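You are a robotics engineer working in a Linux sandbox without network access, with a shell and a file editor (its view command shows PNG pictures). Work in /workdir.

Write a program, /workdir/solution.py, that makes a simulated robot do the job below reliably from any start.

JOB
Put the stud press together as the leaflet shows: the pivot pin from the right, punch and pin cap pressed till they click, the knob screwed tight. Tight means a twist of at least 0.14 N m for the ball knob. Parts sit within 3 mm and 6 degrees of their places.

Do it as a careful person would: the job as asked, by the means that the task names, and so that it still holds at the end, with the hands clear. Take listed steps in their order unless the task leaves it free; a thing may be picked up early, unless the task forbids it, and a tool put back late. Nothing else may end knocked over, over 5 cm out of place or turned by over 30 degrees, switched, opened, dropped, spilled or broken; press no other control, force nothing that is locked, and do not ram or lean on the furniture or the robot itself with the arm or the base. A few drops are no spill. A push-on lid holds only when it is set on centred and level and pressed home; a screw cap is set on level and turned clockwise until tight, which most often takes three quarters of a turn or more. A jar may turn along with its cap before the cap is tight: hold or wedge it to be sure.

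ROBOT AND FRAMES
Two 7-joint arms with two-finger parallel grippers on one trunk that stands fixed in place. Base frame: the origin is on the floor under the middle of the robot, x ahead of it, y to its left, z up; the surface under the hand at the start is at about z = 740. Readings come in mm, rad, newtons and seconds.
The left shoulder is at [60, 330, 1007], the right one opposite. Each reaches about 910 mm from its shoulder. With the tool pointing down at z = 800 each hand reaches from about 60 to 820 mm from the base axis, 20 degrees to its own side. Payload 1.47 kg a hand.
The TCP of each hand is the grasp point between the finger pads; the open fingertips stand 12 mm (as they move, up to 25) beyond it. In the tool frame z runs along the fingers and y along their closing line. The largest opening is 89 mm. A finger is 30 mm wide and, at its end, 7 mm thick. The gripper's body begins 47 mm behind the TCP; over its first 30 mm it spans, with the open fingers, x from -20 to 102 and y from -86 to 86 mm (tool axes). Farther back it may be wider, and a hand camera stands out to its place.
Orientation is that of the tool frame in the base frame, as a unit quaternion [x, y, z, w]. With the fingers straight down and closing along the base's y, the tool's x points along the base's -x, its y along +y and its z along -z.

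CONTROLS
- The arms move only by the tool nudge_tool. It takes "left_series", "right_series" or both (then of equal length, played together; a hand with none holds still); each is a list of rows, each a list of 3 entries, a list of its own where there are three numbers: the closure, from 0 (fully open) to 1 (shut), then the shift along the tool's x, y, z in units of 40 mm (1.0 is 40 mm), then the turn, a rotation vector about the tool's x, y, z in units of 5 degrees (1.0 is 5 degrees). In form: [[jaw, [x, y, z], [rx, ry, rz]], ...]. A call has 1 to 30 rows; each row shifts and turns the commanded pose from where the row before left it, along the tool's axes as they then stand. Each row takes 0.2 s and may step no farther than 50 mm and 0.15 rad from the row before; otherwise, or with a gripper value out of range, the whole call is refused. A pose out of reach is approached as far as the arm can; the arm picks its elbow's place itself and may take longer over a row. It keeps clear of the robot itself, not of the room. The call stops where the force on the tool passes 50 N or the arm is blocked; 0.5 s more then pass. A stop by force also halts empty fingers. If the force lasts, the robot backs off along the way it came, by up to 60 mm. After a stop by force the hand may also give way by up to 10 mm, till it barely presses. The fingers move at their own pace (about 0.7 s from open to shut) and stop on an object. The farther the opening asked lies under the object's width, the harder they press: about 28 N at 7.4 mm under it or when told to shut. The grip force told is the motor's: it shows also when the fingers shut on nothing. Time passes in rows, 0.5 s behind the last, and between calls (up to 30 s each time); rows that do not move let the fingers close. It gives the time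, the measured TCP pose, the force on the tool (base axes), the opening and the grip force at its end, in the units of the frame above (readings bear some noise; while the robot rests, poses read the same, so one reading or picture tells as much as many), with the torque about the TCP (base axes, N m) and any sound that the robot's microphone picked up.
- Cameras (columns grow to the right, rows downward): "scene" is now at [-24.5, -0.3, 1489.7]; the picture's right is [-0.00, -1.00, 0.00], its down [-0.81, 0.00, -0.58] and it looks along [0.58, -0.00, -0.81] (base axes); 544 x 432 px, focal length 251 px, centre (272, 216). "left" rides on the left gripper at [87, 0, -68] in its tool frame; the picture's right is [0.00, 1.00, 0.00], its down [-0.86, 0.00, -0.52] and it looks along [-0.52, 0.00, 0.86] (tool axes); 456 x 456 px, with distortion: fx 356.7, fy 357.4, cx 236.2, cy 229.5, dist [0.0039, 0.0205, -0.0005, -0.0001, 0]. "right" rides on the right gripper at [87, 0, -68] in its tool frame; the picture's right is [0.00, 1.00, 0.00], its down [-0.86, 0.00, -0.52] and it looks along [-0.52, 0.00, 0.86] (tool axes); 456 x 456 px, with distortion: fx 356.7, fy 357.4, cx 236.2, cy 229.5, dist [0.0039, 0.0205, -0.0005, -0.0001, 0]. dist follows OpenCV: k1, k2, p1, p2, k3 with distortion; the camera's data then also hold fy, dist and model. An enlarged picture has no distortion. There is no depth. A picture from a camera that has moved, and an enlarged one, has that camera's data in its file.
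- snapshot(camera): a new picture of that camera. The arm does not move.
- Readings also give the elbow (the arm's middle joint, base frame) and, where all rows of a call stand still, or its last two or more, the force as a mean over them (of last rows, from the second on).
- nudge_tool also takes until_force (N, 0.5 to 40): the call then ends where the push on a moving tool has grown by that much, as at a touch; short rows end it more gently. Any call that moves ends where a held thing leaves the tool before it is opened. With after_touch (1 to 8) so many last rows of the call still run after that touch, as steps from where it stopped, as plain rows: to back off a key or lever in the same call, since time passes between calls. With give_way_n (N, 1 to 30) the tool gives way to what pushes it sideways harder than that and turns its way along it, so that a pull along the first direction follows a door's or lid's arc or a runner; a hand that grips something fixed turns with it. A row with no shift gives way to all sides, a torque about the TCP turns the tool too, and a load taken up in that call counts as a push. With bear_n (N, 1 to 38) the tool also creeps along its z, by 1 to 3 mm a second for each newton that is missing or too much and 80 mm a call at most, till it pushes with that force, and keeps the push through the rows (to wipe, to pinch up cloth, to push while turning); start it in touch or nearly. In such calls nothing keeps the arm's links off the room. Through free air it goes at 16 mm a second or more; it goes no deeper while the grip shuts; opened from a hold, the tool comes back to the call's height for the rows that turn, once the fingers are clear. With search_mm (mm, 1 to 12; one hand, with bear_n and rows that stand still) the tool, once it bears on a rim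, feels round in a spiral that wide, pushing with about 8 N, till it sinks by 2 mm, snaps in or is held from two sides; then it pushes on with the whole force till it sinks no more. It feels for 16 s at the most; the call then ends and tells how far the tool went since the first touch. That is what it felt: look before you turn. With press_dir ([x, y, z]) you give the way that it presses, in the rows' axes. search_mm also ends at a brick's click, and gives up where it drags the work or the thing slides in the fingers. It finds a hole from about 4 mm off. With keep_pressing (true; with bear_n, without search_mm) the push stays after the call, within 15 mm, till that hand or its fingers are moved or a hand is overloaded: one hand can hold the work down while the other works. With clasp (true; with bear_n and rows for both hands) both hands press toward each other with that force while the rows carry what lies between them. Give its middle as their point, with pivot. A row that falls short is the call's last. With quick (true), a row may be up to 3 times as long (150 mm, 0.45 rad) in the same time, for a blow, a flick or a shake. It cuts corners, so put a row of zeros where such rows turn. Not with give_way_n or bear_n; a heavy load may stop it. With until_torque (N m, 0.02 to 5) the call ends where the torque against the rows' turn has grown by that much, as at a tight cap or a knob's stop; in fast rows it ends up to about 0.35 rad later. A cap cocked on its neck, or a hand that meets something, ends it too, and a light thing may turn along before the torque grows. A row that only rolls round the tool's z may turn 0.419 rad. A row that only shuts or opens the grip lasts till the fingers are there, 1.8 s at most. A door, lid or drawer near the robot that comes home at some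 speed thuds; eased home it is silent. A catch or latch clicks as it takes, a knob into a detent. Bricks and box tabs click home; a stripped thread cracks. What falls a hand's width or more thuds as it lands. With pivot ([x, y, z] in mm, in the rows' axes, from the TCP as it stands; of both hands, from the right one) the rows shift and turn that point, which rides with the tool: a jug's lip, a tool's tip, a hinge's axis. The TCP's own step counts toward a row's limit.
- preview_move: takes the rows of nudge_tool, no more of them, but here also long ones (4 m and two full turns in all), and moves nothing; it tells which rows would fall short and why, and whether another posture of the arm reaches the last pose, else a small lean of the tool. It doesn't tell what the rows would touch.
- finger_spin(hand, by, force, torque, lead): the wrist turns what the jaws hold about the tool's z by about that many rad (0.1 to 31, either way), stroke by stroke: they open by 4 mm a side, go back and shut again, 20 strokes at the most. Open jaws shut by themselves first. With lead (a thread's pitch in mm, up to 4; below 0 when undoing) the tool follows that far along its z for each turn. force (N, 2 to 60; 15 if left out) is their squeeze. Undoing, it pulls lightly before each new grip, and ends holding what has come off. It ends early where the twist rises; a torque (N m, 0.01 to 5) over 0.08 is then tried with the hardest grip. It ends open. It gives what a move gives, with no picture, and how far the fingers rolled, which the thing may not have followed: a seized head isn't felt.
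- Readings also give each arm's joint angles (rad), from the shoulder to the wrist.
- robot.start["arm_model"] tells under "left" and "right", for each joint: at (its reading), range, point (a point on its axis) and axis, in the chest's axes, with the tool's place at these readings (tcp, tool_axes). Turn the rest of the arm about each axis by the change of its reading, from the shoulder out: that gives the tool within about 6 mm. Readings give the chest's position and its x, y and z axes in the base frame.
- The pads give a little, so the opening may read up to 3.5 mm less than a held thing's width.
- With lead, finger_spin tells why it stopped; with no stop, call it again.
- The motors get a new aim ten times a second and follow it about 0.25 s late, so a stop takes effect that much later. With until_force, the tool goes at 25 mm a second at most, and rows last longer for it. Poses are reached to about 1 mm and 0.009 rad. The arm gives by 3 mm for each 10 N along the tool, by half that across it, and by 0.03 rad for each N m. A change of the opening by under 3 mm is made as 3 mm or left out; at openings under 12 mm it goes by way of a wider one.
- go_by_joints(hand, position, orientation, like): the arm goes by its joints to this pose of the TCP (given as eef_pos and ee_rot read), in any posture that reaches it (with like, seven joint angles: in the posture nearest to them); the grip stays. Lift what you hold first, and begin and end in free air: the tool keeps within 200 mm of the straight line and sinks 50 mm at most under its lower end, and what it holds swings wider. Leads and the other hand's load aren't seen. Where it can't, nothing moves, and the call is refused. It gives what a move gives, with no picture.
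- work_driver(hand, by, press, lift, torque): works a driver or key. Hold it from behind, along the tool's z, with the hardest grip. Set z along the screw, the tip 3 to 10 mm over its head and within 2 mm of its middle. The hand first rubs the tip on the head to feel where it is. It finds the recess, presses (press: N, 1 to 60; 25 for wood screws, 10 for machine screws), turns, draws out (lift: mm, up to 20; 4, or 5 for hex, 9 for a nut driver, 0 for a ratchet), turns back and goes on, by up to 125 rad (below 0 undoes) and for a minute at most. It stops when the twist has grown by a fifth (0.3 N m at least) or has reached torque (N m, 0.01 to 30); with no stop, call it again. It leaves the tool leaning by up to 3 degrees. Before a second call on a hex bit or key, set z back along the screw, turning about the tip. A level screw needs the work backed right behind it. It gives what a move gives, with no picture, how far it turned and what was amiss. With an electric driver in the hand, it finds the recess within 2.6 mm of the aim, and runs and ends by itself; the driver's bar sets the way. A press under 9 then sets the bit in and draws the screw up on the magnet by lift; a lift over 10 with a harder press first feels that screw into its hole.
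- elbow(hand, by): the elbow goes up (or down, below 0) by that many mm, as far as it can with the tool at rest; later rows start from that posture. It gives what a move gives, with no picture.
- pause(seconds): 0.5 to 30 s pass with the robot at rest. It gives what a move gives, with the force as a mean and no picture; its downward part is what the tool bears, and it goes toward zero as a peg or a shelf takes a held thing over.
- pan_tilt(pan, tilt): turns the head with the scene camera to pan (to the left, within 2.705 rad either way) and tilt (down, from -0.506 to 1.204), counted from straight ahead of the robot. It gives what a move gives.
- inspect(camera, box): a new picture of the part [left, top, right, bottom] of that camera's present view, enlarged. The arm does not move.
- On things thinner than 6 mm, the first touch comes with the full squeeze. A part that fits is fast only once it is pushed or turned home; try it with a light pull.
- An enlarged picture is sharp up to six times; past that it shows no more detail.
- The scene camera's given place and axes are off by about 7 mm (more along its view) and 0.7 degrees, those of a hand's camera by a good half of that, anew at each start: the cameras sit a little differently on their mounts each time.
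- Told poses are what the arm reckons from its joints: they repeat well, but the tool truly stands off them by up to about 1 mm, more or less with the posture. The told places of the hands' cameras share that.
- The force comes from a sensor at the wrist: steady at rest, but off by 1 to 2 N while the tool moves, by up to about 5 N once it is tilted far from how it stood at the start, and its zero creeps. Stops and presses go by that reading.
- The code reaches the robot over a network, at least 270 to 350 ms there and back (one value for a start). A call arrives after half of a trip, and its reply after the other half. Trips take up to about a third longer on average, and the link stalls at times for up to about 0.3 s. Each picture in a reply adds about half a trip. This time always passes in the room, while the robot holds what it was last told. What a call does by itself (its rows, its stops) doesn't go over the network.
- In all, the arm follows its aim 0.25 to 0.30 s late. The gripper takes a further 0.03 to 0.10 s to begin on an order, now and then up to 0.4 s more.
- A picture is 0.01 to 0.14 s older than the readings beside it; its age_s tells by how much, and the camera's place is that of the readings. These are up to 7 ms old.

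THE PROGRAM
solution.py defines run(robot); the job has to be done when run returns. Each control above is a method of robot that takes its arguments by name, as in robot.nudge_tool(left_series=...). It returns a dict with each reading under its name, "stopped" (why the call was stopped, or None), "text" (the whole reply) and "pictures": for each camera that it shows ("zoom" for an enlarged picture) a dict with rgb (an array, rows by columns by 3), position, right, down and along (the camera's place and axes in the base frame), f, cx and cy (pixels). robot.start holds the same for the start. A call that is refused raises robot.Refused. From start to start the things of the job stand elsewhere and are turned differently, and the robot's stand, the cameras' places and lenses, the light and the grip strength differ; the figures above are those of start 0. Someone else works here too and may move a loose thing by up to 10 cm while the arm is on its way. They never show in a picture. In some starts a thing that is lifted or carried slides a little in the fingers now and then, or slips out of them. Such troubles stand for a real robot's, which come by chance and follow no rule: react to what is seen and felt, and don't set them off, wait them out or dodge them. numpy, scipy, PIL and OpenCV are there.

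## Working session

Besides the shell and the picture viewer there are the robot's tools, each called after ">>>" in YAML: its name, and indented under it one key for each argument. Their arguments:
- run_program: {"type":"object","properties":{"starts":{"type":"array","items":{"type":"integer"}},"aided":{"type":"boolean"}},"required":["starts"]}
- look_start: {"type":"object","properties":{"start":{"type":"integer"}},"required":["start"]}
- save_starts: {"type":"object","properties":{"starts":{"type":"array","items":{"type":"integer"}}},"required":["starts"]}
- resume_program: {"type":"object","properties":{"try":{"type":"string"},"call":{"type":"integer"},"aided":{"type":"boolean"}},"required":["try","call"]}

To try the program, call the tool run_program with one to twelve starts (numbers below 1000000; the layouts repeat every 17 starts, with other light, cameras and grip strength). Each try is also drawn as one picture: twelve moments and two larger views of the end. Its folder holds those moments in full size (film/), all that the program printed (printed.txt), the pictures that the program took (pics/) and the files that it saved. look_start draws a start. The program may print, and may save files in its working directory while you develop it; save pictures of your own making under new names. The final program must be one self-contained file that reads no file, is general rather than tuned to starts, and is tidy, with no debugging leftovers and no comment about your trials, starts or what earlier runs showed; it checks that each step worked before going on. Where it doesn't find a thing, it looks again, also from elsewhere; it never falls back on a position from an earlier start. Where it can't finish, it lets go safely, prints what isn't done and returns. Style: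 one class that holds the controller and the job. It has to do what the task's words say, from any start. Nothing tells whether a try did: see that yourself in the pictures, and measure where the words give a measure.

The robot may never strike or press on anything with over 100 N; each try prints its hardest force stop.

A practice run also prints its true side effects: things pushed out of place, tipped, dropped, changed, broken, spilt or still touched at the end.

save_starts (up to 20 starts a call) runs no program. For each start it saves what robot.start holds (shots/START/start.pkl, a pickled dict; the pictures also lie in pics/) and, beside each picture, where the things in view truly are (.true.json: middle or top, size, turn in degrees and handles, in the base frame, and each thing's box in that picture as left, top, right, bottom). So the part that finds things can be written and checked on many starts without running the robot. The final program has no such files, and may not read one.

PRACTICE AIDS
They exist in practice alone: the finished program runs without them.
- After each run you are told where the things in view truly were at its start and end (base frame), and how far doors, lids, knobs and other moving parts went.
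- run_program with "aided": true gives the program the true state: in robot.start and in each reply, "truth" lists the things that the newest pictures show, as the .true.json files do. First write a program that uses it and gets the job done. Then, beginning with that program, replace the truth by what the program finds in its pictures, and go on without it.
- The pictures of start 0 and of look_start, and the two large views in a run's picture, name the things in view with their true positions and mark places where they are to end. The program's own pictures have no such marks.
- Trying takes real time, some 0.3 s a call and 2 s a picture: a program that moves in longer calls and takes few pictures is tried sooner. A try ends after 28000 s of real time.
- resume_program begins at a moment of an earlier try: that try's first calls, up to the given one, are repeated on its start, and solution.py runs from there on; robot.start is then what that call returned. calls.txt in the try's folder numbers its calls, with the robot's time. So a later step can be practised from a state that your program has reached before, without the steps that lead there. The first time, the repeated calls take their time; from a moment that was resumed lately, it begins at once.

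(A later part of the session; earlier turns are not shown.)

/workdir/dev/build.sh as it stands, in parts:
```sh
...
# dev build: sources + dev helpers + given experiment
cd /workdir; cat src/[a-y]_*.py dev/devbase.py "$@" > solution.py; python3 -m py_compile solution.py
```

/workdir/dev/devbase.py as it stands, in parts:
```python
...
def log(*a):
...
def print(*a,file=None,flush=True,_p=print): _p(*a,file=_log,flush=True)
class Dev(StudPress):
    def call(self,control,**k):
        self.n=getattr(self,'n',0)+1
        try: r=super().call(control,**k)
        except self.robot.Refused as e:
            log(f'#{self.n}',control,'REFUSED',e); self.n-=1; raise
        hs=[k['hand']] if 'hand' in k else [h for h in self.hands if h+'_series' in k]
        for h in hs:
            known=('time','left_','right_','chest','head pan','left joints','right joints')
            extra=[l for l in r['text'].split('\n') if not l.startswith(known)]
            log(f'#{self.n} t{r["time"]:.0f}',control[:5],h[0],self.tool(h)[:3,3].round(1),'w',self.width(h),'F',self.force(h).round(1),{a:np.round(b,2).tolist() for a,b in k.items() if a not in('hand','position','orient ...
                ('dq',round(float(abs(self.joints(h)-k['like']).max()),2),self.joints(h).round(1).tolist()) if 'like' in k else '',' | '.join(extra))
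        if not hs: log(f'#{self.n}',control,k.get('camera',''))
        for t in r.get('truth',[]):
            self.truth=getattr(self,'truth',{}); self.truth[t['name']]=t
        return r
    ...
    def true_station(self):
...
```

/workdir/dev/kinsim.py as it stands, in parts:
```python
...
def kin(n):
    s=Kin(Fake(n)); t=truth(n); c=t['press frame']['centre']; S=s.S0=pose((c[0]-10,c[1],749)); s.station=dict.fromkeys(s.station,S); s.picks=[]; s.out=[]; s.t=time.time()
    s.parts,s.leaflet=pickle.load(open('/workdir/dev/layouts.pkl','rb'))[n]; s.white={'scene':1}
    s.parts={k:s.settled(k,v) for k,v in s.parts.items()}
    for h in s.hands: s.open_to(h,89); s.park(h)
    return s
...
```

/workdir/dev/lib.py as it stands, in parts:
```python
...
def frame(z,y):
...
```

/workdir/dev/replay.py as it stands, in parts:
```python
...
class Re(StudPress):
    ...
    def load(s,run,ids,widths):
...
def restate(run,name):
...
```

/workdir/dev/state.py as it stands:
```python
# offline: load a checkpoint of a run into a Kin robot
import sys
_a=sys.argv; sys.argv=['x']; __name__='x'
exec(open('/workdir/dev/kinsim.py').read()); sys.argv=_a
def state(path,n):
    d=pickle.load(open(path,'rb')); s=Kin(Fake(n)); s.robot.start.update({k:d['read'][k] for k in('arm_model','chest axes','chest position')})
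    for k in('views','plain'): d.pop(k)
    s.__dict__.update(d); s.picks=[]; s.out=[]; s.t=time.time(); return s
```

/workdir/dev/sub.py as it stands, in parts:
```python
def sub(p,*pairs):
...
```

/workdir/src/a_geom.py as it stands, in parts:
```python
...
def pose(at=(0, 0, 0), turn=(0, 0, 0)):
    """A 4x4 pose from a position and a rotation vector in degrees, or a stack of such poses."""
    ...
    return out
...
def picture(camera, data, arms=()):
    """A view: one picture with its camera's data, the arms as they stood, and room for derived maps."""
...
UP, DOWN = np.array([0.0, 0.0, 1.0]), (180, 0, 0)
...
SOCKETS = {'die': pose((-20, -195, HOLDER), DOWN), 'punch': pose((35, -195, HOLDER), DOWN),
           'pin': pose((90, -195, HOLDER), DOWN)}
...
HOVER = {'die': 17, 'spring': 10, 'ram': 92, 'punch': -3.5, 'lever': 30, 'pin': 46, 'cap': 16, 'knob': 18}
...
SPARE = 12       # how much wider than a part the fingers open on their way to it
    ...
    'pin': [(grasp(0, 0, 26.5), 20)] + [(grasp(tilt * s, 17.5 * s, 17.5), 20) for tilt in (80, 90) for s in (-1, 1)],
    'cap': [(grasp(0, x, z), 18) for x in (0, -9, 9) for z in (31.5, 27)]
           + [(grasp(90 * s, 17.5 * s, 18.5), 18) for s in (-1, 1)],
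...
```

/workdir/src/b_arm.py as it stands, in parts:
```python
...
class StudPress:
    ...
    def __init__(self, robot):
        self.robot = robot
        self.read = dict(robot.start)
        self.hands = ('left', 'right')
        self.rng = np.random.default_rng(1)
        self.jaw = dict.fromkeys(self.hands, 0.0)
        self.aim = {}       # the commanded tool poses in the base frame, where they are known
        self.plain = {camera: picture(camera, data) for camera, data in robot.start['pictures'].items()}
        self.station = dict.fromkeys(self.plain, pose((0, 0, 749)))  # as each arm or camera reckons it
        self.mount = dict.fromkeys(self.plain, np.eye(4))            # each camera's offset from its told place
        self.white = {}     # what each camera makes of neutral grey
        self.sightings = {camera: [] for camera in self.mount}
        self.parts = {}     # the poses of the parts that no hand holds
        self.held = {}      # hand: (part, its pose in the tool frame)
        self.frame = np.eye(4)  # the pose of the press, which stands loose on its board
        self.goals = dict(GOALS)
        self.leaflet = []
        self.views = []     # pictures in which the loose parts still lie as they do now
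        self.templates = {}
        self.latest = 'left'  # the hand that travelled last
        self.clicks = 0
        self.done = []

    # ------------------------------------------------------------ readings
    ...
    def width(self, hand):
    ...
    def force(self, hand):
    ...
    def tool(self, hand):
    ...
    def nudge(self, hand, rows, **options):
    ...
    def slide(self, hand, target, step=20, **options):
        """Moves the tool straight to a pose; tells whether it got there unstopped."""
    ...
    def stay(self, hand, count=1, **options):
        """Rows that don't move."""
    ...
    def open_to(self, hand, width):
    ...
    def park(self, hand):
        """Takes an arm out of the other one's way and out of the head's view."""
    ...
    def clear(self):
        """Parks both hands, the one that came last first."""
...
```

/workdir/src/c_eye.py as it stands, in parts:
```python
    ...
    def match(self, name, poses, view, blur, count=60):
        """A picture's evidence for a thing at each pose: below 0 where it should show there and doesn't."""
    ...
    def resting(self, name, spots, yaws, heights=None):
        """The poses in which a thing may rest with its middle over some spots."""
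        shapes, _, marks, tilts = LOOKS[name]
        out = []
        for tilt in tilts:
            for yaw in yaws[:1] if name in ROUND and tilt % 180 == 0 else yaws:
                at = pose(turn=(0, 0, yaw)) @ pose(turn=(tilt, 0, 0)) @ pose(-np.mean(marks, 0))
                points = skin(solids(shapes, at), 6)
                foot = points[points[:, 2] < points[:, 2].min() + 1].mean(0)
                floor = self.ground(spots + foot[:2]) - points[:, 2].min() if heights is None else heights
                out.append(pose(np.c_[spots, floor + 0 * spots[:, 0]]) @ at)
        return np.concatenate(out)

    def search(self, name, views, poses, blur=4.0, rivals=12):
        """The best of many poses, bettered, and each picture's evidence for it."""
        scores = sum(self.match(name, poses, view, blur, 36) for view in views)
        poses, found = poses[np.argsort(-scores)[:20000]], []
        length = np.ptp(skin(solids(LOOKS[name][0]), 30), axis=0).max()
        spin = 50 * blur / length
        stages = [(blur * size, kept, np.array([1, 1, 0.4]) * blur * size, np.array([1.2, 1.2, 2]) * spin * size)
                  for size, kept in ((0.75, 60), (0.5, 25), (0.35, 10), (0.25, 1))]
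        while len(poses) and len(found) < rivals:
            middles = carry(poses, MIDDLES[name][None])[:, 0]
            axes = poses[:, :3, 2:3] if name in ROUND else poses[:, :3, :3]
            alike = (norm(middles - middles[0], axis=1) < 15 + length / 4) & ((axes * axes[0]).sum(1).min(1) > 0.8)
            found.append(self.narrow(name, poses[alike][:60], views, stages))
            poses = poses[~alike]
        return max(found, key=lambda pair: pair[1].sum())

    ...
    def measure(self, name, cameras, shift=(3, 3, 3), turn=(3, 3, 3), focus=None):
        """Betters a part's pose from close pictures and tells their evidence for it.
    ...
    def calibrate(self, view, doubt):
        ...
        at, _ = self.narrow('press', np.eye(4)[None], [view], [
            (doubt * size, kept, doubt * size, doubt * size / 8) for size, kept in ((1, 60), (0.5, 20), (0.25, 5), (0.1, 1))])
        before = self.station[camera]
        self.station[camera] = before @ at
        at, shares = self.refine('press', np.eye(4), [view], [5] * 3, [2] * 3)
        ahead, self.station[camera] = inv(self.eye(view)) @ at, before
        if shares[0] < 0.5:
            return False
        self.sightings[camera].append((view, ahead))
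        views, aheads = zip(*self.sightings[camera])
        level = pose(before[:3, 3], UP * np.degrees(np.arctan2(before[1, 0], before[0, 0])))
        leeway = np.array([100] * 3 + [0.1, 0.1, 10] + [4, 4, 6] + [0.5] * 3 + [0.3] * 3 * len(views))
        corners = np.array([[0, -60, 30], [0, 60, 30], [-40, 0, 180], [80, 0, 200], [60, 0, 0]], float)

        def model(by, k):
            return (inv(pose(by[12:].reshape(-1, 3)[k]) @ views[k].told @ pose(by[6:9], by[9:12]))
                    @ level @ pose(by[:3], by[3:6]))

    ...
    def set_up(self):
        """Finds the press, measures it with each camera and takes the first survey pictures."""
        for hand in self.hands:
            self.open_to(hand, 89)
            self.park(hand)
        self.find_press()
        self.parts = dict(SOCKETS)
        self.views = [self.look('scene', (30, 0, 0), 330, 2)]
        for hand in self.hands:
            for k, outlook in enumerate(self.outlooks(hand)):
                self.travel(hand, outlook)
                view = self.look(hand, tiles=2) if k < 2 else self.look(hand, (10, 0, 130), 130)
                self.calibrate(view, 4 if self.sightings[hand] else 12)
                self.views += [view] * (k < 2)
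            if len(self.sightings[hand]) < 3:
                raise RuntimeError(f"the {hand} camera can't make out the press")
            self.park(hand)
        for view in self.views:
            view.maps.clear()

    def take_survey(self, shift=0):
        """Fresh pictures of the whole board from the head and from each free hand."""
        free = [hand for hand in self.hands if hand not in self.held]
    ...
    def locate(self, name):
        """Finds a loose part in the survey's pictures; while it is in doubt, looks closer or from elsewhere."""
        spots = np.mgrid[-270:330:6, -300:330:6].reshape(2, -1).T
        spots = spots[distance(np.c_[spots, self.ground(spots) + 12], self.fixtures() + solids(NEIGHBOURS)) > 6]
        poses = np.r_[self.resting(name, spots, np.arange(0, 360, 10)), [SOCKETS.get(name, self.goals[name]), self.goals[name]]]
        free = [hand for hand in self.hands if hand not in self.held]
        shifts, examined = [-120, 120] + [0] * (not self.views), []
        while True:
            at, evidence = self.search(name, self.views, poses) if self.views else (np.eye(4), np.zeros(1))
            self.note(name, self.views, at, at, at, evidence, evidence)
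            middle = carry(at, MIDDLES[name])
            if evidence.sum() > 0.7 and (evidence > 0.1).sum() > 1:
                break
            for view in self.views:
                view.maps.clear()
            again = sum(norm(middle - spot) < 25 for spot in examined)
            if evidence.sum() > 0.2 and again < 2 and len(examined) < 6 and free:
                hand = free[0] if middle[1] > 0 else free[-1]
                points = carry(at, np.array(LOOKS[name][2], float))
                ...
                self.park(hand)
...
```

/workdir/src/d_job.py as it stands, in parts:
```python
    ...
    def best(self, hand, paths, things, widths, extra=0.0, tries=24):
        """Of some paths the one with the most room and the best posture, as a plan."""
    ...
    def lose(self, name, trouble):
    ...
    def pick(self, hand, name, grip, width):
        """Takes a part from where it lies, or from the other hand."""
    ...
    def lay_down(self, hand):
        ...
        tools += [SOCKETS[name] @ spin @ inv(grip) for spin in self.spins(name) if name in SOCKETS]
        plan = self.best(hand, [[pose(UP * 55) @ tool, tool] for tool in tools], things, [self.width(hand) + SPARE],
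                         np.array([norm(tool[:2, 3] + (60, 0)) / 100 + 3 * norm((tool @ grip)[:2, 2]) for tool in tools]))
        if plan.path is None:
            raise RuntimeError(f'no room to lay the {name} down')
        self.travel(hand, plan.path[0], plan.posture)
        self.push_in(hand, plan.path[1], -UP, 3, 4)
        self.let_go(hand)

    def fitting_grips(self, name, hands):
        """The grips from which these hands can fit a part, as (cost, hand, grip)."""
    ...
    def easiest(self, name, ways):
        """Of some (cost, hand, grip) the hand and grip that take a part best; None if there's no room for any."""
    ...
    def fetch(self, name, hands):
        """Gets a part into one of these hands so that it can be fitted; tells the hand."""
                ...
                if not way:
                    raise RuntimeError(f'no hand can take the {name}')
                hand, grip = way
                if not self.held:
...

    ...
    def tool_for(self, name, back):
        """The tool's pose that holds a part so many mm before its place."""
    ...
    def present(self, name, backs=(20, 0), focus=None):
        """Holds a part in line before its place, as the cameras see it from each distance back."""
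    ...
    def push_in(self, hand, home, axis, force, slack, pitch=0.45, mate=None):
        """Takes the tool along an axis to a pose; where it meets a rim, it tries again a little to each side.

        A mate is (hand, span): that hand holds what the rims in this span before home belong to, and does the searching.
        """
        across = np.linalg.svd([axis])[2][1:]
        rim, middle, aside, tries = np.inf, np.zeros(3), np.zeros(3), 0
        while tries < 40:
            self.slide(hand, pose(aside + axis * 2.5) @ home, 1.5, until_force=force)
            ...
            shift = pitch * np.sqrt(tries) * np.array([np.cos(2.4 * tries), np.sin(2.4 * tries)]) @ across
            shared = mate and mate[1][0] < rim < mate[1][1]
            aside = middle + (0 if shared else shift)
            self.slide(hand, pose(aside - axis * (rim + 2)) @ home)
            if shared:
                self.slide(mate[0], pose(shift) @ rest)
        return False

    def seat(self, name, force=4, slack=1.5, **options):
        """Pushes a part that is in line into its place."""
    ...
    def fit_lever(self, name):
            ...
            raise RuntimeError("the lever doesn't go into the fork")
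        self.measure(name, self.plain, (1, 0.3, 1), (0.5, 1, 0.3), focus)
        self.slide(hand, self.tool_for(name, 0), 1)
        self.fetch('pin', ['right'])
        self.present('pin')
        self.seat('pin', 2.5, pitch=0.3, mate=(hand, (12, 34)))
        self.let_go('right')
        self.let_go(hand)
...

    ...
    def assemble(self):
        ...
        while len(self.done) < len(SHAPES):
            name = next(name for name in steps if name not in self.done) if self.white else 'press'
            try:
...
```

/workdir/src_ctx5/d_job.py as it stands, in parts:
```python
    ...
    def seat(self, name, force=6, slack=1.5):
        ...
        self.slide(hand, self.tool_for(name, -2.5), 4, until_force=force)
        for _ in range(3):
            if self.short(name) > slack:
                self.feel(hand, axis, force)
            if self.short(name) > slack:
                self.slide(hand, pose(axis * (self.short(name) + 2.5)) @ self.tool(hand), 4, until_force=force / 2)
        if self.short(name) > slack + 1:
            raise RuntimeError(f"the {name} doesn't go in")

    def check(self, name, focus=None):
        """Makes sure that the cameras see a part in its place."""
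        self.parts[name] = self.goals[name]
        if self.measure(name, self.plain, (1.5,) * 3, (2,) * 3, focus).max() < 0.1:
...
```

View /workdir/runs/039_start43/film.png

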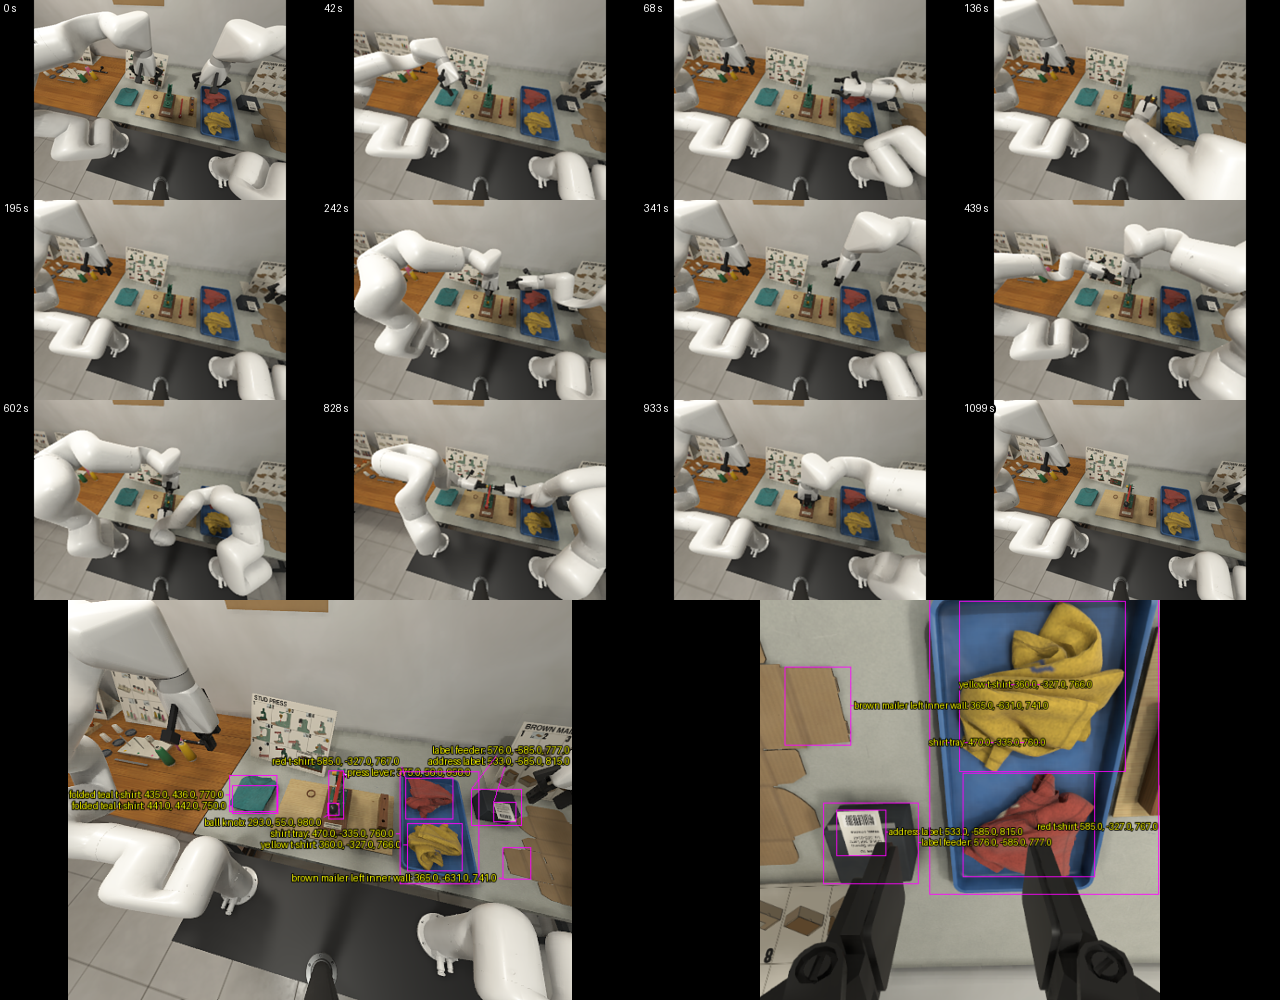

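```bash
cd /workdir && python3 - <<'E'
exec(open('dev/sub.py').read())
sub('src/a_geom.py',
("for x in (0, -9, 9) for z in (31.5, 27)]","for x in (0, -9, 9, -12, 12) for z in (31.5, 27)]"))
sub('src/b_arm.py',("        self.clicks = 0\n","        self.clicks = 0\n        self.ready = False  # whether the press has been found and measured\n"))
sub('src/c_eye.py',
("                out.append(pose(np.c_[spots, floor + 0 * spots[:, 0]]) @ at)\n","                out.append(np.float32(pose(np.c_[spots, floor + 0 * spots[:, 0]]) @ at))\n"),
("        scores = sum(self.match(name, poses, view, blur, 36) for view in views)\n",
 "        scores = np.concatenate([sum(self.match(name, some, view, blur, 36) for view in views)\n                                 for some in np.array_split(poses, len(poses) // 100000 + 1)])\n"),
("        poses = np.r_[self.resting(name, spots, np.arange(0, 360, 10)), [SOCKETS.get(name, self.goals[name]), self.goals[name]]]\n",
 "        homes = np.float32([SOCKETS.get(name, self.goals[name]), self.goals[name]])\n        poses = np.r_[self.resting(name, spots, np.arange(0, 360, 10)), homes]\n"),
("""            if evidence.sum() > 0.7 and (evidence > 0.1).sum() > 1:
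                break
            for view in self.views:
                view.maps.clear()
""","""            for view in self.views:
                view.maps.clear()
            if evidence.sum() > 0.7 and (evidence > 0.1).sum() > 1:
                break
"""),
("""            self.park(hand)
        for view in self.views:
            view.maps.clear()
""","""            self.park(hand)
        self.ready = True
"""),
("        self.sightings[camera].append((view, ahead))\n","        view.maps.clear()\n        self.sightings[camera].append((view, ahead))\n"),
)
sub('src/d_job.py',
("""        plan = self.best(hand, [[pose(UP * 55) @ tool, tool] for tool in tools], things, [self.width(hand) + SPARE],
                         np.array([norm(tool[:2, 3] + (60, 0)) / 100 + 3 * norm((tool @ grip)[:2, 2]) for tool in tools]))
""","""        costs = np.array([norm(tool[:2, 3] + (60, 0)) / 100 + 3 * norm((tool @ grip)[:2, 2]) for tool in tools])
        paths = [[pose(UP * 55) @ tool, pose(UP * 5) @ tool] for tool in tools]
        plan = self.best(hand, paths, things, [self.width(hand) + SPARE], costs)
"""),
("        self.push_in(hand, plan.path[1], -UP, 3, 4)\n","        self.push_in(hand, pose(UP * -5) @ plan.path[1], -UP, 3, 6)\n"),
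("                    raise RuntimeError(f'no hand can take the {name}')\n","                    self.lose(name, f'no hand can take the {name}')\n"),
("""        A mate is (hand, span): that hand holds what the rims in this span before home belong to, and does the searching.
""","""        A mate is (hand, near, far, farther): that hand holds what the rims from near to far before home belong to,
        and does the searching there; from far to farther the two hands take turns.
"""),
("        while tries < 40:","        while tries < 25:"),
("""            shared = mate and mate[1][0] < rim < mate[1][1]
            aside = middle + (0 if shared else shift)
            self.slide(hand, pose(aside - axis * (rim + 2)) @ home)
            if shared:
                self.slide(mate[0], pose(shift) @ rest)
""","""            shared = bool(mate) and mate[1] < rim < mate[3 - tries % 2]
            aside = middle + shift * (not shared)
            self.slide(hand, pose(aside - axis * (rim + 2)) @ home)
            if mate and mate[1] < rim < mate[3]:
                self.slide(mate[0], pose(shift * shared) @ rest)
"""),
("""        self.measure(name, self.plain, (1, 0.3, 1), (0.5, 1, 0.3), focus)
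        self.slide(hand, self.tool_for(name, 0), 1)
        self.fetch('pin', ['right'])
        self.present('pin')
        self.seat('pin', 2.5, pitch=0.3, mate=(hand, (12, 34)))
""","""        for _ in range(3):
            self.measure(name, self.plain, (0.5, 0.3, 1), (0.5, 1, 0.3), focus)
            self.slide(hand, self.tool_for(name, 0), 1)
            self.fetch('pin', ['right'])
            self.present('pin')
            if self.push_in('right', self.tool_for('pin', 0), self.frame[:3, 1], 2.5, 1.5, 0.35, (hand, 12, 26, 34)):
                break
            self.slide('right', self.tool_for('pin', HOVER['pin'] + 20), 5)
        else:
            raise RuntimeError("the pin doesn't go in")
"""),
("if self.white else 'press'","if self.ready else 'press'"),
)
sub('dev/devbase.py',
("        if not hs: log(","""        for h in self.hands:
            p=self.tool(h)[:3,3]; o=self.__dict__.setdefault('lastp',{}).get(h,p); self.lastp[h]=p
            if h not in hs and control=='nudge_tool' and norm(p-o)>0.3: log('   idle',h[0],p.round(1),'moved',(p-o).round(1),'F',self.force(h).round(1))
        if not hs: log("""))
E
cat > dev/e14.py <<'E'
def run(robot):
    s=Dev(robot)
    if 'truth' in robot.start: s.S0=s.true_station()
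    s.run()
    if len(s.done)==8:
        # experiment: how tight is the knob, and can the pads strip it?
        hand,grip=s.easiest('knob',s.fitting_grips('knob',s.hands)); s.pick(hand,'knob',*grip); s.held.pop(hand)
        way=1 if round(robot.start['left_eef_pos'][0])%2 else -1
        rest=np.array(s.stay(hand,3)[hand+'_ft_torque']); out=[]
        for k in range(14):
            r=s.nudge(hand,[[1,[0,0,0],[0,0,way*(0.1 if k<8 else 0.8)]]]+[[1,[0,0,0],[0,0,0]]]*2); out.append(round((r[hand+'_ft_torque']-rest)[2],3))
        log('TORQUES',way,out)
        s.open_to(hand,48); s.slide(hand,s.tool(hand)@pose((0,0,-50)))
E
dev/build.sh dev/e14.py
for n in 1 14; do OMP_NUM_THREADS=1 timeout 300 python3 - $n <<'E' &
import sys
exec(open('/workdir/dev/kinsim.py').read().replace("s.white={'scene':1}","s.ready=True"))
E
done; wait; sed -i "s/s.white={'scene':1}/s.ready=True/" dev/kinsim.py
```

```text
1 die:r0:3 spring:r1:4 ram:l1r0:5 punch:r1l5r0l0:11 lever:l0r0:6 cap:l2:4 knob:l0:3 249 36
14 die:l0:3 spring:l0:4 ram:r7l0:6 punch:r1l5r0l0:11 lever:l0r0:5 cap:r13l0:11 knob:l0:4 284 43
```

```bash
cd /workdir && cat > /tmp/t2.py <<'E'
exec(open('/workdir/dev/replay.py').read())
import resource
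mb=lambda: resource.getrusage(0).ru_maxrss//1024
print('start',mb())
s=restate('039_start48','die'); s.parts=dict(SOCKETS); s.done=[]
def big(cam,i):
    d=json.load(open(f'/workdir/runs/039_start48/pics/{i:03d}_zoom.json')); im=Image.open(f'/workdir/runs/039_start48/pics/{i:03d}_zoom.png').convert('RGB')
    d['rgb']=np.array(im.resize((im.width*2,im.height*2))); d['f']*=2; d['cx']*=2; d['cy']*=2
    return picture(cam,d,[])
s.views=[big('scene',7),big('left',15),big('left',22),big('right',41),big('right',48)]
print('views',mb(), s.views[1].rgb.dtype, s.views[1].image.dtype)
spots = np.mgrid[-270:330:6, -300:330:6].reshape(2, -1).T
for name in ('lever','ram','knob'):
    t=time.time(); poses=s.resting(name,spots,np.arange(0,360,10)); print('poses',poses.shape,mb())
    at,ev=s.search(name,s.views,poses); print(name,at[:3,3],ev,at.dtype,mb(),sum(m.nbytes for v in s.views for m in v.maps.values())>>20,[list(v.maps)[:30] for v in s.views][:1],time.time()-t)
    for v in s.views: v.maps.clear()
E
OMP_NUM_THREADS=1 python3 /tmp/t2.py
```

```text
start 93
views 234 float32 float32
poses (1134000, 4, 4) 353
lever [  89.96 -114.86   10.82] [ 0.53  0.39 -0.   -0.    0.59] float64 579 206 [['lever', ('red', np.float64(149.3846638997396), np.float64(154.41160583496094), np.float64(175.44371081936745)), 'edges', 5.0625, 7.59375, 3.375, 2.25, 1.5]] 11.310588836669922
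poses (1155000, 4, 4) 579
ram [-66.87 135.25  84.2 ] [-0.07  0.64  0.   -0.    0.03] float64 619 244 [['ram', ('steel', np.float64(149.3846638997396), np.float64(154.41160583496094), np.float64(175.44371081936745)), 'edges', 5.0625, 7.59375, 3.375, 2.25, 1.5]] 14.285759210586548
poses (388500, 4, 4) 619
knob [-59.71 132.61  -0.49] [ 0.56  0.62 -0.   -0.    0.2 ] float64 619 225 [['knob', ('black', np.float64(149.3846638997396), np.float64(154.41160583496094), np.float64(175.44371081936745)), 'edges', 7.59375, 5.0625, 3.375, 2.25, 1.5]] 8.841123104095459
```

>>> run_program:
  starts: [34,35,37,47,48]
  aided: true

```text
start 34: the program ran to its end; ended at 1205 s after 624 calls; force stops 0; side effects: none; picture: runs/040_start34/film.png
truly, at the start (base frame, mm): cup die middle [450.0, -235.0, 791.0], turned -90.0 degrees; return spring middle [640.0, 61.0, 752.0], turned -87.0 degrees; press ram middle [516.0, 111.0, 797.0], turned -79.0 degrees; press lever middle [477.0, -155.0, 765.0], turned -90.0 degrees; pivot pin middle [560.0, -235.0, 777.0], turned 90.0 degrees; stud punch middle [505.0, -235.0, 792.0], turned -90.0 degrees; pin cap middle [463.0, 137.0, 756.0], turned -43.0 degrees; ball knob middle [403.0, 54.0, 768.0], turned -170.0 degrees; press frame middle [480.0, -40.0, 857.0], turned -90.0 degrees; press board middle [475.0, -40.0, 765.0], turned -90.0 degrees; yellow t-shirt middle [410.0, -427.0, 766.0], its own corners (two of the hem, then the upper outer ends) [[466.0, -382.0, 760.0], [464.0, -414.0, 745.0], [407.0, -399.0, 745.0], [464.0, -531.0, 745.0]], the middle of its top edge [376.0, -443.0, 748.0], 23% lying open; folded teal t-shirt middle [485.0, 336.0, 770.0], turned -89.0 degrees; folded teal t-shirt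 middle [491.0, 342.0, 750.0], turned -91.0 degrees; shirt tray middle [520.0, -435.0, 760.0], turned -90.0 degrees; red t-shirt middle [636.0, -427.0, 767.0], its own corners (two of the hem, then the upper outer ends) [[725.0, -408.0, 746.0], [654.0, -349.0, 759.0], [580.0, -340.0, 755.0], [671.0, -529.0, 745.0]], the middle of its top edge [528.0, -395.0, 758.0], 24% lying open
truly, at the end (base frame, mm): cup die middle [469.0, -41.0, 801.0], turned -90.0 degrees; return spring middle [469.0, -41.0, 920.0], turned 76.0 degrees; press ram middle [469.0, -41.0, 895.0], turned -41.0 degrees; press lever middle [424.0, -40.0, 958.0], turned -91.0 degrees; stud punch middle [469.0, -41.0, 845.0], turned 19.0 degrees; pin cap middle [507.0, -18.0, 954.0], turned 0.0 degrees; ball knob middle [342.0, -39.0, 980.0], turned -150.0 degrees; press frame middle [479.0, -41.0, 857.0], turned -90.0 degrees; press board middle [475.0, -40.0, 765.0], turned -90.0 degrees; folded teal t-shirt middle [485.0, 336.0, 770.0], turned -89.0 degrees; folded teal t-shirt middle [491.0, 342.0, 750.0], turned -91.0 degrees

start 35: the program ran to its end; ended at 1105 s after 540 calls; force stops 0; side effects: none; picture: runs/040_start35/film.png
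truly, at the start (base frame, mm): cup die middle [400.0, -185.0, 791.0], turned -90.0 degrees; return spring middle [308.0, 117.0, 762.0], turned -117.0 degrees; press ram middle [399.0, 244.0, 797.0], turned 9.0 degrees; press lever middle [355.0, -98.0, 765.0], turned -108.0 degrees; pivot pin middle [510.0, -185.0, 777.0], turned 90.0 degrees; stud punch middle [455.0, -185.0, 792.0], turned -90.0 degrees; pin cap middle [276.0, 169.0, 747.0], turned 164.0 degrees; ball knob middle [340.0, 177.0, 768.0], turned -152.0 degrees; press frame middle [430.0, 10.0, 857.0], turned -90.0 degrees; press board middle [425.0, 10.0, 765.0], turned -90.0 degrees; yellow t-shirt middle [360.0, -377.0, 766.0], its own corners (two of the hem, then the upper outer ends) [[416.0, -332.0, 760.0], [413.0, -364.0, 745.0], [357.0, -349.0, 745.0], [414.0, -481.0, 745.0]], the middle of its top edge [326.0, -393.0, 748.0], 23% lying open; shirt tray middle [470.0, -385.0, 760.0], turned -90.0 degrees; red t-shirt middle [585.0, -378.0, 767.0], its own corners (two of the hem, then the upper outer ends) [[674.0, -358.0, 746.0], [604.0, -299.0, 759.0], [530.0, -290.0, 755.0], [620.0, -479.0, 745.0]], the middle of its top edge [478.0, -345.0, 758.0], 24% lying open; folded teal t-shirt middle [435.0, 386.0, 770.0], turned -89.0 degrees; folded teal t-shirt middle [441.0, 391.0, 750.0], turned -91.0 degrees
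truly, at the end (base frame, mm): cup die middle [420.0, 8.0, 801.0], turned -44.0 degrees; return spring middle [420.0, 8.0, 920.0], turned -88.0 degrees; press ram middle [419.0, 8.0, 895.0], turned -41.0 degrees; press lever middle [374.0, 10.0, 958.0], turned -91.0 degrees; stud punch middle [420.0, 8.0, 845.0], turned -28.0 degrees; pin cap middle [458.0, 31.0, 954.0], turned 0.0 degrees; ball knob middle [292.0, 12.0, 980.0], turned -167.0 degrees; press frame middle [430.0, 8.0, 857.0], turned -90.0 degrees; press board middle [425.0, 10.0, 765.0], turned -90.0 degrees; yellow t-shirt middle [360.0, -377.0, 766.0], its own corners (two of the hem, then the upper outer ends) [[416.0, -332.0, 760.0], [413.0, -364.0, 745.0], [357.0, -349.0, 745.0], [414.0, -481.0, 745.0]], the middle of its top edge [326.0, -393.0, 748.0], 23% lying open; shirt tray middle [470.0, -385.0, 760.0], turned -90.0 degrees; address label middle [533.0, -635.0, 815.0], turned -90.0 degrees; red t-shirt middle [585.0, -378.0, 767.0], its own corners (two of the hem, then the upper outer ends) [[674.0, -358.0, 746.0], [604.0, -299.0, 759.0], [530.0, -290.0, 755.0], [620.0, -479.0, 745.0]], the middle of its top edge [478.0, -345.0, 758.0], 24% lying open

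start 37: the program ran to its end; ended at 1091 s after 517 calls; force stops 0; side effects: none; picture: runs/040_start37/film.png
truly, at the start (base frame, mm): cup die middle [450.0, -235.0, 791.0], turned -90.0 degrees; return spring middle [347.0, 101.0, 762.0], turned -147.0 degrees; press ram middle [673.0, 196.0, 752.0], turned 105.0 degrees; press lever middle [425.0, -187.0, 765.0], turned 95.0 degrees; pivot pin middle [560.0, -235.0, 777.0], turned 90.0 degrees; stud punch middle [505.0, -235.0, 792.0], turned -90.0 degrees; pin cap middle [430.0, 110.0, 756.0], turned 60.0 degrees; ball knob middle [483.0, 56.0, 768.0], turned -88.0 degrees; press frame middle [480.0, -40.0, 857.0], turned -90.0 degrees; press board middle [475.0, -40.0, 765.0], turned -90.0 degrees; yellow t-shirt middle [410.0, -427.0, 766.0], its own corners (two of the hem, then the upper outer ends) [[466.0, -382.0, 760.0], [464.0, -414.0, 745.0], [407.0, -399.0, 745.0], [464.0, -531.0, 745.0]], the middle of its top edge [376.0, -443.0, 748.0], 23% lying open; folded teal t-shirt middle [485.0, 336.0, 770.0], turned -89.0 degrees; folded teal t-shirt middle [491.0, 342.0, 750.0], turned -91.0 degrees; shirt tray middle [520.0, -435.0, 760.0], turned -90.0 degrees; red t-shirt middle [636.0, -427.0, 767.0], its own corners (two of the hem, then the upper outer ends) [[725.0, -408.0, 746.0], [654.0, -349.0, 759.0], [580.0, -340.0, 755.0], [671.0, -529.0, 745.0]], the middle of its top edge [528.0, -395.0, 758.0], 24% lying open
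truly, at the end (base frame, mm): cup die middle [472.0, -40.0, 801.0], turned -90.0 degrees; return spring middle [472.0, -40.0, 920.0], turned -149.0 degrees; press ram middle [471.0, -40.0, 895.0], turned -85.0 degrees; press lever middle [426.0, -39.0, 958.0], turned -90.0 degrees; pivot pin middle [509.0, -41.0, 954.0], turned 0.0 degrees; stud punch middle [471.0, -40.0, 845.0], turned 106.0 degrees; pin cap middle [509.0, -17.0, 954.0], turned -180.0 degrees; ball knob middle [344.0, -38.0, 980.0], turned -113.0 degrees; press frame middle [481.0, -40.0, 857.0], turned -90.0 degrees; press board middle [476.0, -40.0, 765.0], turned -90.0 degrees; folded teal t-shirt middle [485.0, 336.0, 770.0], turned -89.0 degrees; folded teal t-shirt middle [491.0, 342.0, 750.0], turned -91.0 degrees

start 47: the program ran to its end; ended at 389 s after 170 calls; force stops 0; side effects: none; picture: runs/040_start47/film.png
truly, at the start (base frame, mm): cup die middle [450.0, -235.0, 791.0], turned -90.0 degrees; return spring middle [606.0, 110.0, 762.0], turned 57.0 degrees; press ram middle [373.0, -184.0, 797.0], turned 72.0 degrees; press lever middle [513.0, -167.0, 765.0], turned -100.0 degrees; pivot pin middle [560.0, -235.0, 777.0], turned 90.0 degrees; stud punch middle [505.0, -235.0, 792.0], turned -90.0 degrees; pin cap middle [446.0, 133.0, 756.0], turned 144.0 degrees; ball knob middle [320.0, 114.0, 759.0], turned -110.0 degrees; yellow t-shirt middle [410.0, -427.0, 766.0], its own corners (two of the hem, then the upper outer ends) [[466.0, -382.0, 760.0], [464.0, -414.0, 745.0], [407.0, -399.0, 745.0], [464.0, -531.0, 745.0]], the middle of its top edge [376.0, -443.0, 748.0], 23% lying open; shirt tray middle [520.0, -435.0, 760.0],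 turned -90.0 degrees; press frame middle [480.0, -40.0, 857.0], turned -90.0 degrees; red t-shirt middle [636.0, -427.0, 767.0], its own corners (two of the hem, then the upper outer ends) [[725.0, -408.0, 746.0], [654.0, -349.0, 759.0], [580.0, -340.0, 755.0], [671.0, -529.0, 745.0]], the middle of its top edge [528.0, -395.0, 758.0], 24% lying open; press board middle [475.0, -40.0, 765.0], turned -90.0 degrees; folded teal t-shirt middle [485.0, 336.0, 770.0], turned -89.0 degrees; folded teal t-shirt middle [491.0, 342.0, 750.0], turned -91.0 degrees; address label middle [583.0, -685.0, 815.0], turned -90.0 degrees
truly, at the end (base frame, mm): cup die middle [450.0, -235.0, 791.0], turned -133.0 degrees; return spring middle [606.0, 110.0, 762.0], turned 57.0 degrees; press ram middle [373.0, -184.0, 797.0], turned 72.0 degrees; press lever middle [513.0, -167.0, 765.0], turned -100.0 degrees; pivot pin middle [560.0, -235.0, 777.0], turned 90.0 degrees; stud punch middle [505.0, -235.0, 792.0], turned -90.0 degrees; pin cap middle [446.0, 133.0, 756.0], turned 144.0 degrees; ball knob middle [320.0, 114.0, 759.0], turned -110.0 degrees; yellow t-shirt middle [410.0, -427.0, 766.0], its own corners (two of the hem, then the upper outer ends) [[466.0, -382.0, 760.0], [464.0, -414.0, 745.0], [407.0, -399.0, 745.0], [464.0, -531.0, 745.0]], the middle of its top edge [376.0, -443.0, 748.0], 23% lying open; folded teal t-shirt middle [485.0, 336.0, 770.0], turned -89.0 degrees; folded teal t-shirt middle [491.0, 342.0, 750.0], turned -91.0 degrees; shirt tray middle [520.0, -435.0, 760.0], turned -90.0 degrees

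start 48: the program ran to its end; ended at 798 s after 450 calls; force stops 0; side effects: none; picture: runs/040_start48/film.png
truly, at the start (base frame, mm): cup die middle [500.0, -235.0, 791.0], turned -90.0 degrees; return spring middle [532.0, 55.0, 762.0], turned -90.0 degrees; press ram middle [680.0, -50.0, 788.0], turned -31.0 degrees; press lever middle [527.0, -155.0, 765.0], turned -90.0 degrees; pivot pin middle [610.0, -235.0, 777.0], turned 90.0 degrees; stud punch middle [555.0, -235.0, 792.0], turned -90.0 degrees; pin cap middle [352.0, 127.0, 747.0], turned 54.0 degrees; ball knob middle [459.0, 92.0, 768.0], turned 16.0 degrees; press frame middle [530.0, -40.0, 857.0], turned -90.0 degrees; folded teal t-shirt middle [535.0, 336.0, 770.0], turned -89.0 degrees; folded teal t-shirt middle [541.0, 342.0, 750.0], turned -91.0 degrees; press board middle [525.0, -40.0, 765.0], turned -90.0 degrees; yellow t-shirt middle [460.0, -427.0, 766.0], its own corners (two of the hem, then the upper outer ends) [[516.0, -382.0, 760.0], [514.0, -414.0, 745.0], [457.0, -399.0, 745.0], [514.0, -531.0, 745.0]], the middle of its top edge [426.0, -443.0, 748.0], 23% lying open; shirt tray middle [570.0, -435.0, 760.0], turned -90.0 degrees; stud press leaflet middle [821.0, 223.0, 873.0], turned -93.0 degrees
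truly, at the end (base frame, mm): cup die middle [520.0, -40.0, 801.0], turned -60.0 degrees; return spring middle [519.0, -40.0, 920.0], turned -138.0 degrees; press ram middle [521.0, 85.0, 761.0], turned -42.0 degrees; press lever middle [527.0, -155.0, 765.0], turned -90.0 degrees; pivot pin middle [610.0, -235.0, 777.0], turned 90.0 degrees; stud punch middle [555.0, -235.0, 792.0], turned -90.0 degrees; pin cap middle [352.0, 127.0, 747.0], turned 54.0 degrees; ball knob middle [459.0, 92.0, 768.0], turned 16.0 degrees; folded teal t-shirt middle [535.0, 336.0, 770.0], turned -89.0 degrees; yellow t-shirt middle [460.0, -427.0, 766.0], its own corners (two of the hem, then the upper outer ends) [[516.0, -382.0, 760.0], [514.0, -414.0, 745.0], [457.0, -399.0, 745.0], [514.0, -531.0, 745.0]], the middle of its top edge [426.0, -443.0, 748.0], 23% lying open; folded teal t-shirt middle [541.0, 342.0, 750.0], turned -91.0 degrees
```

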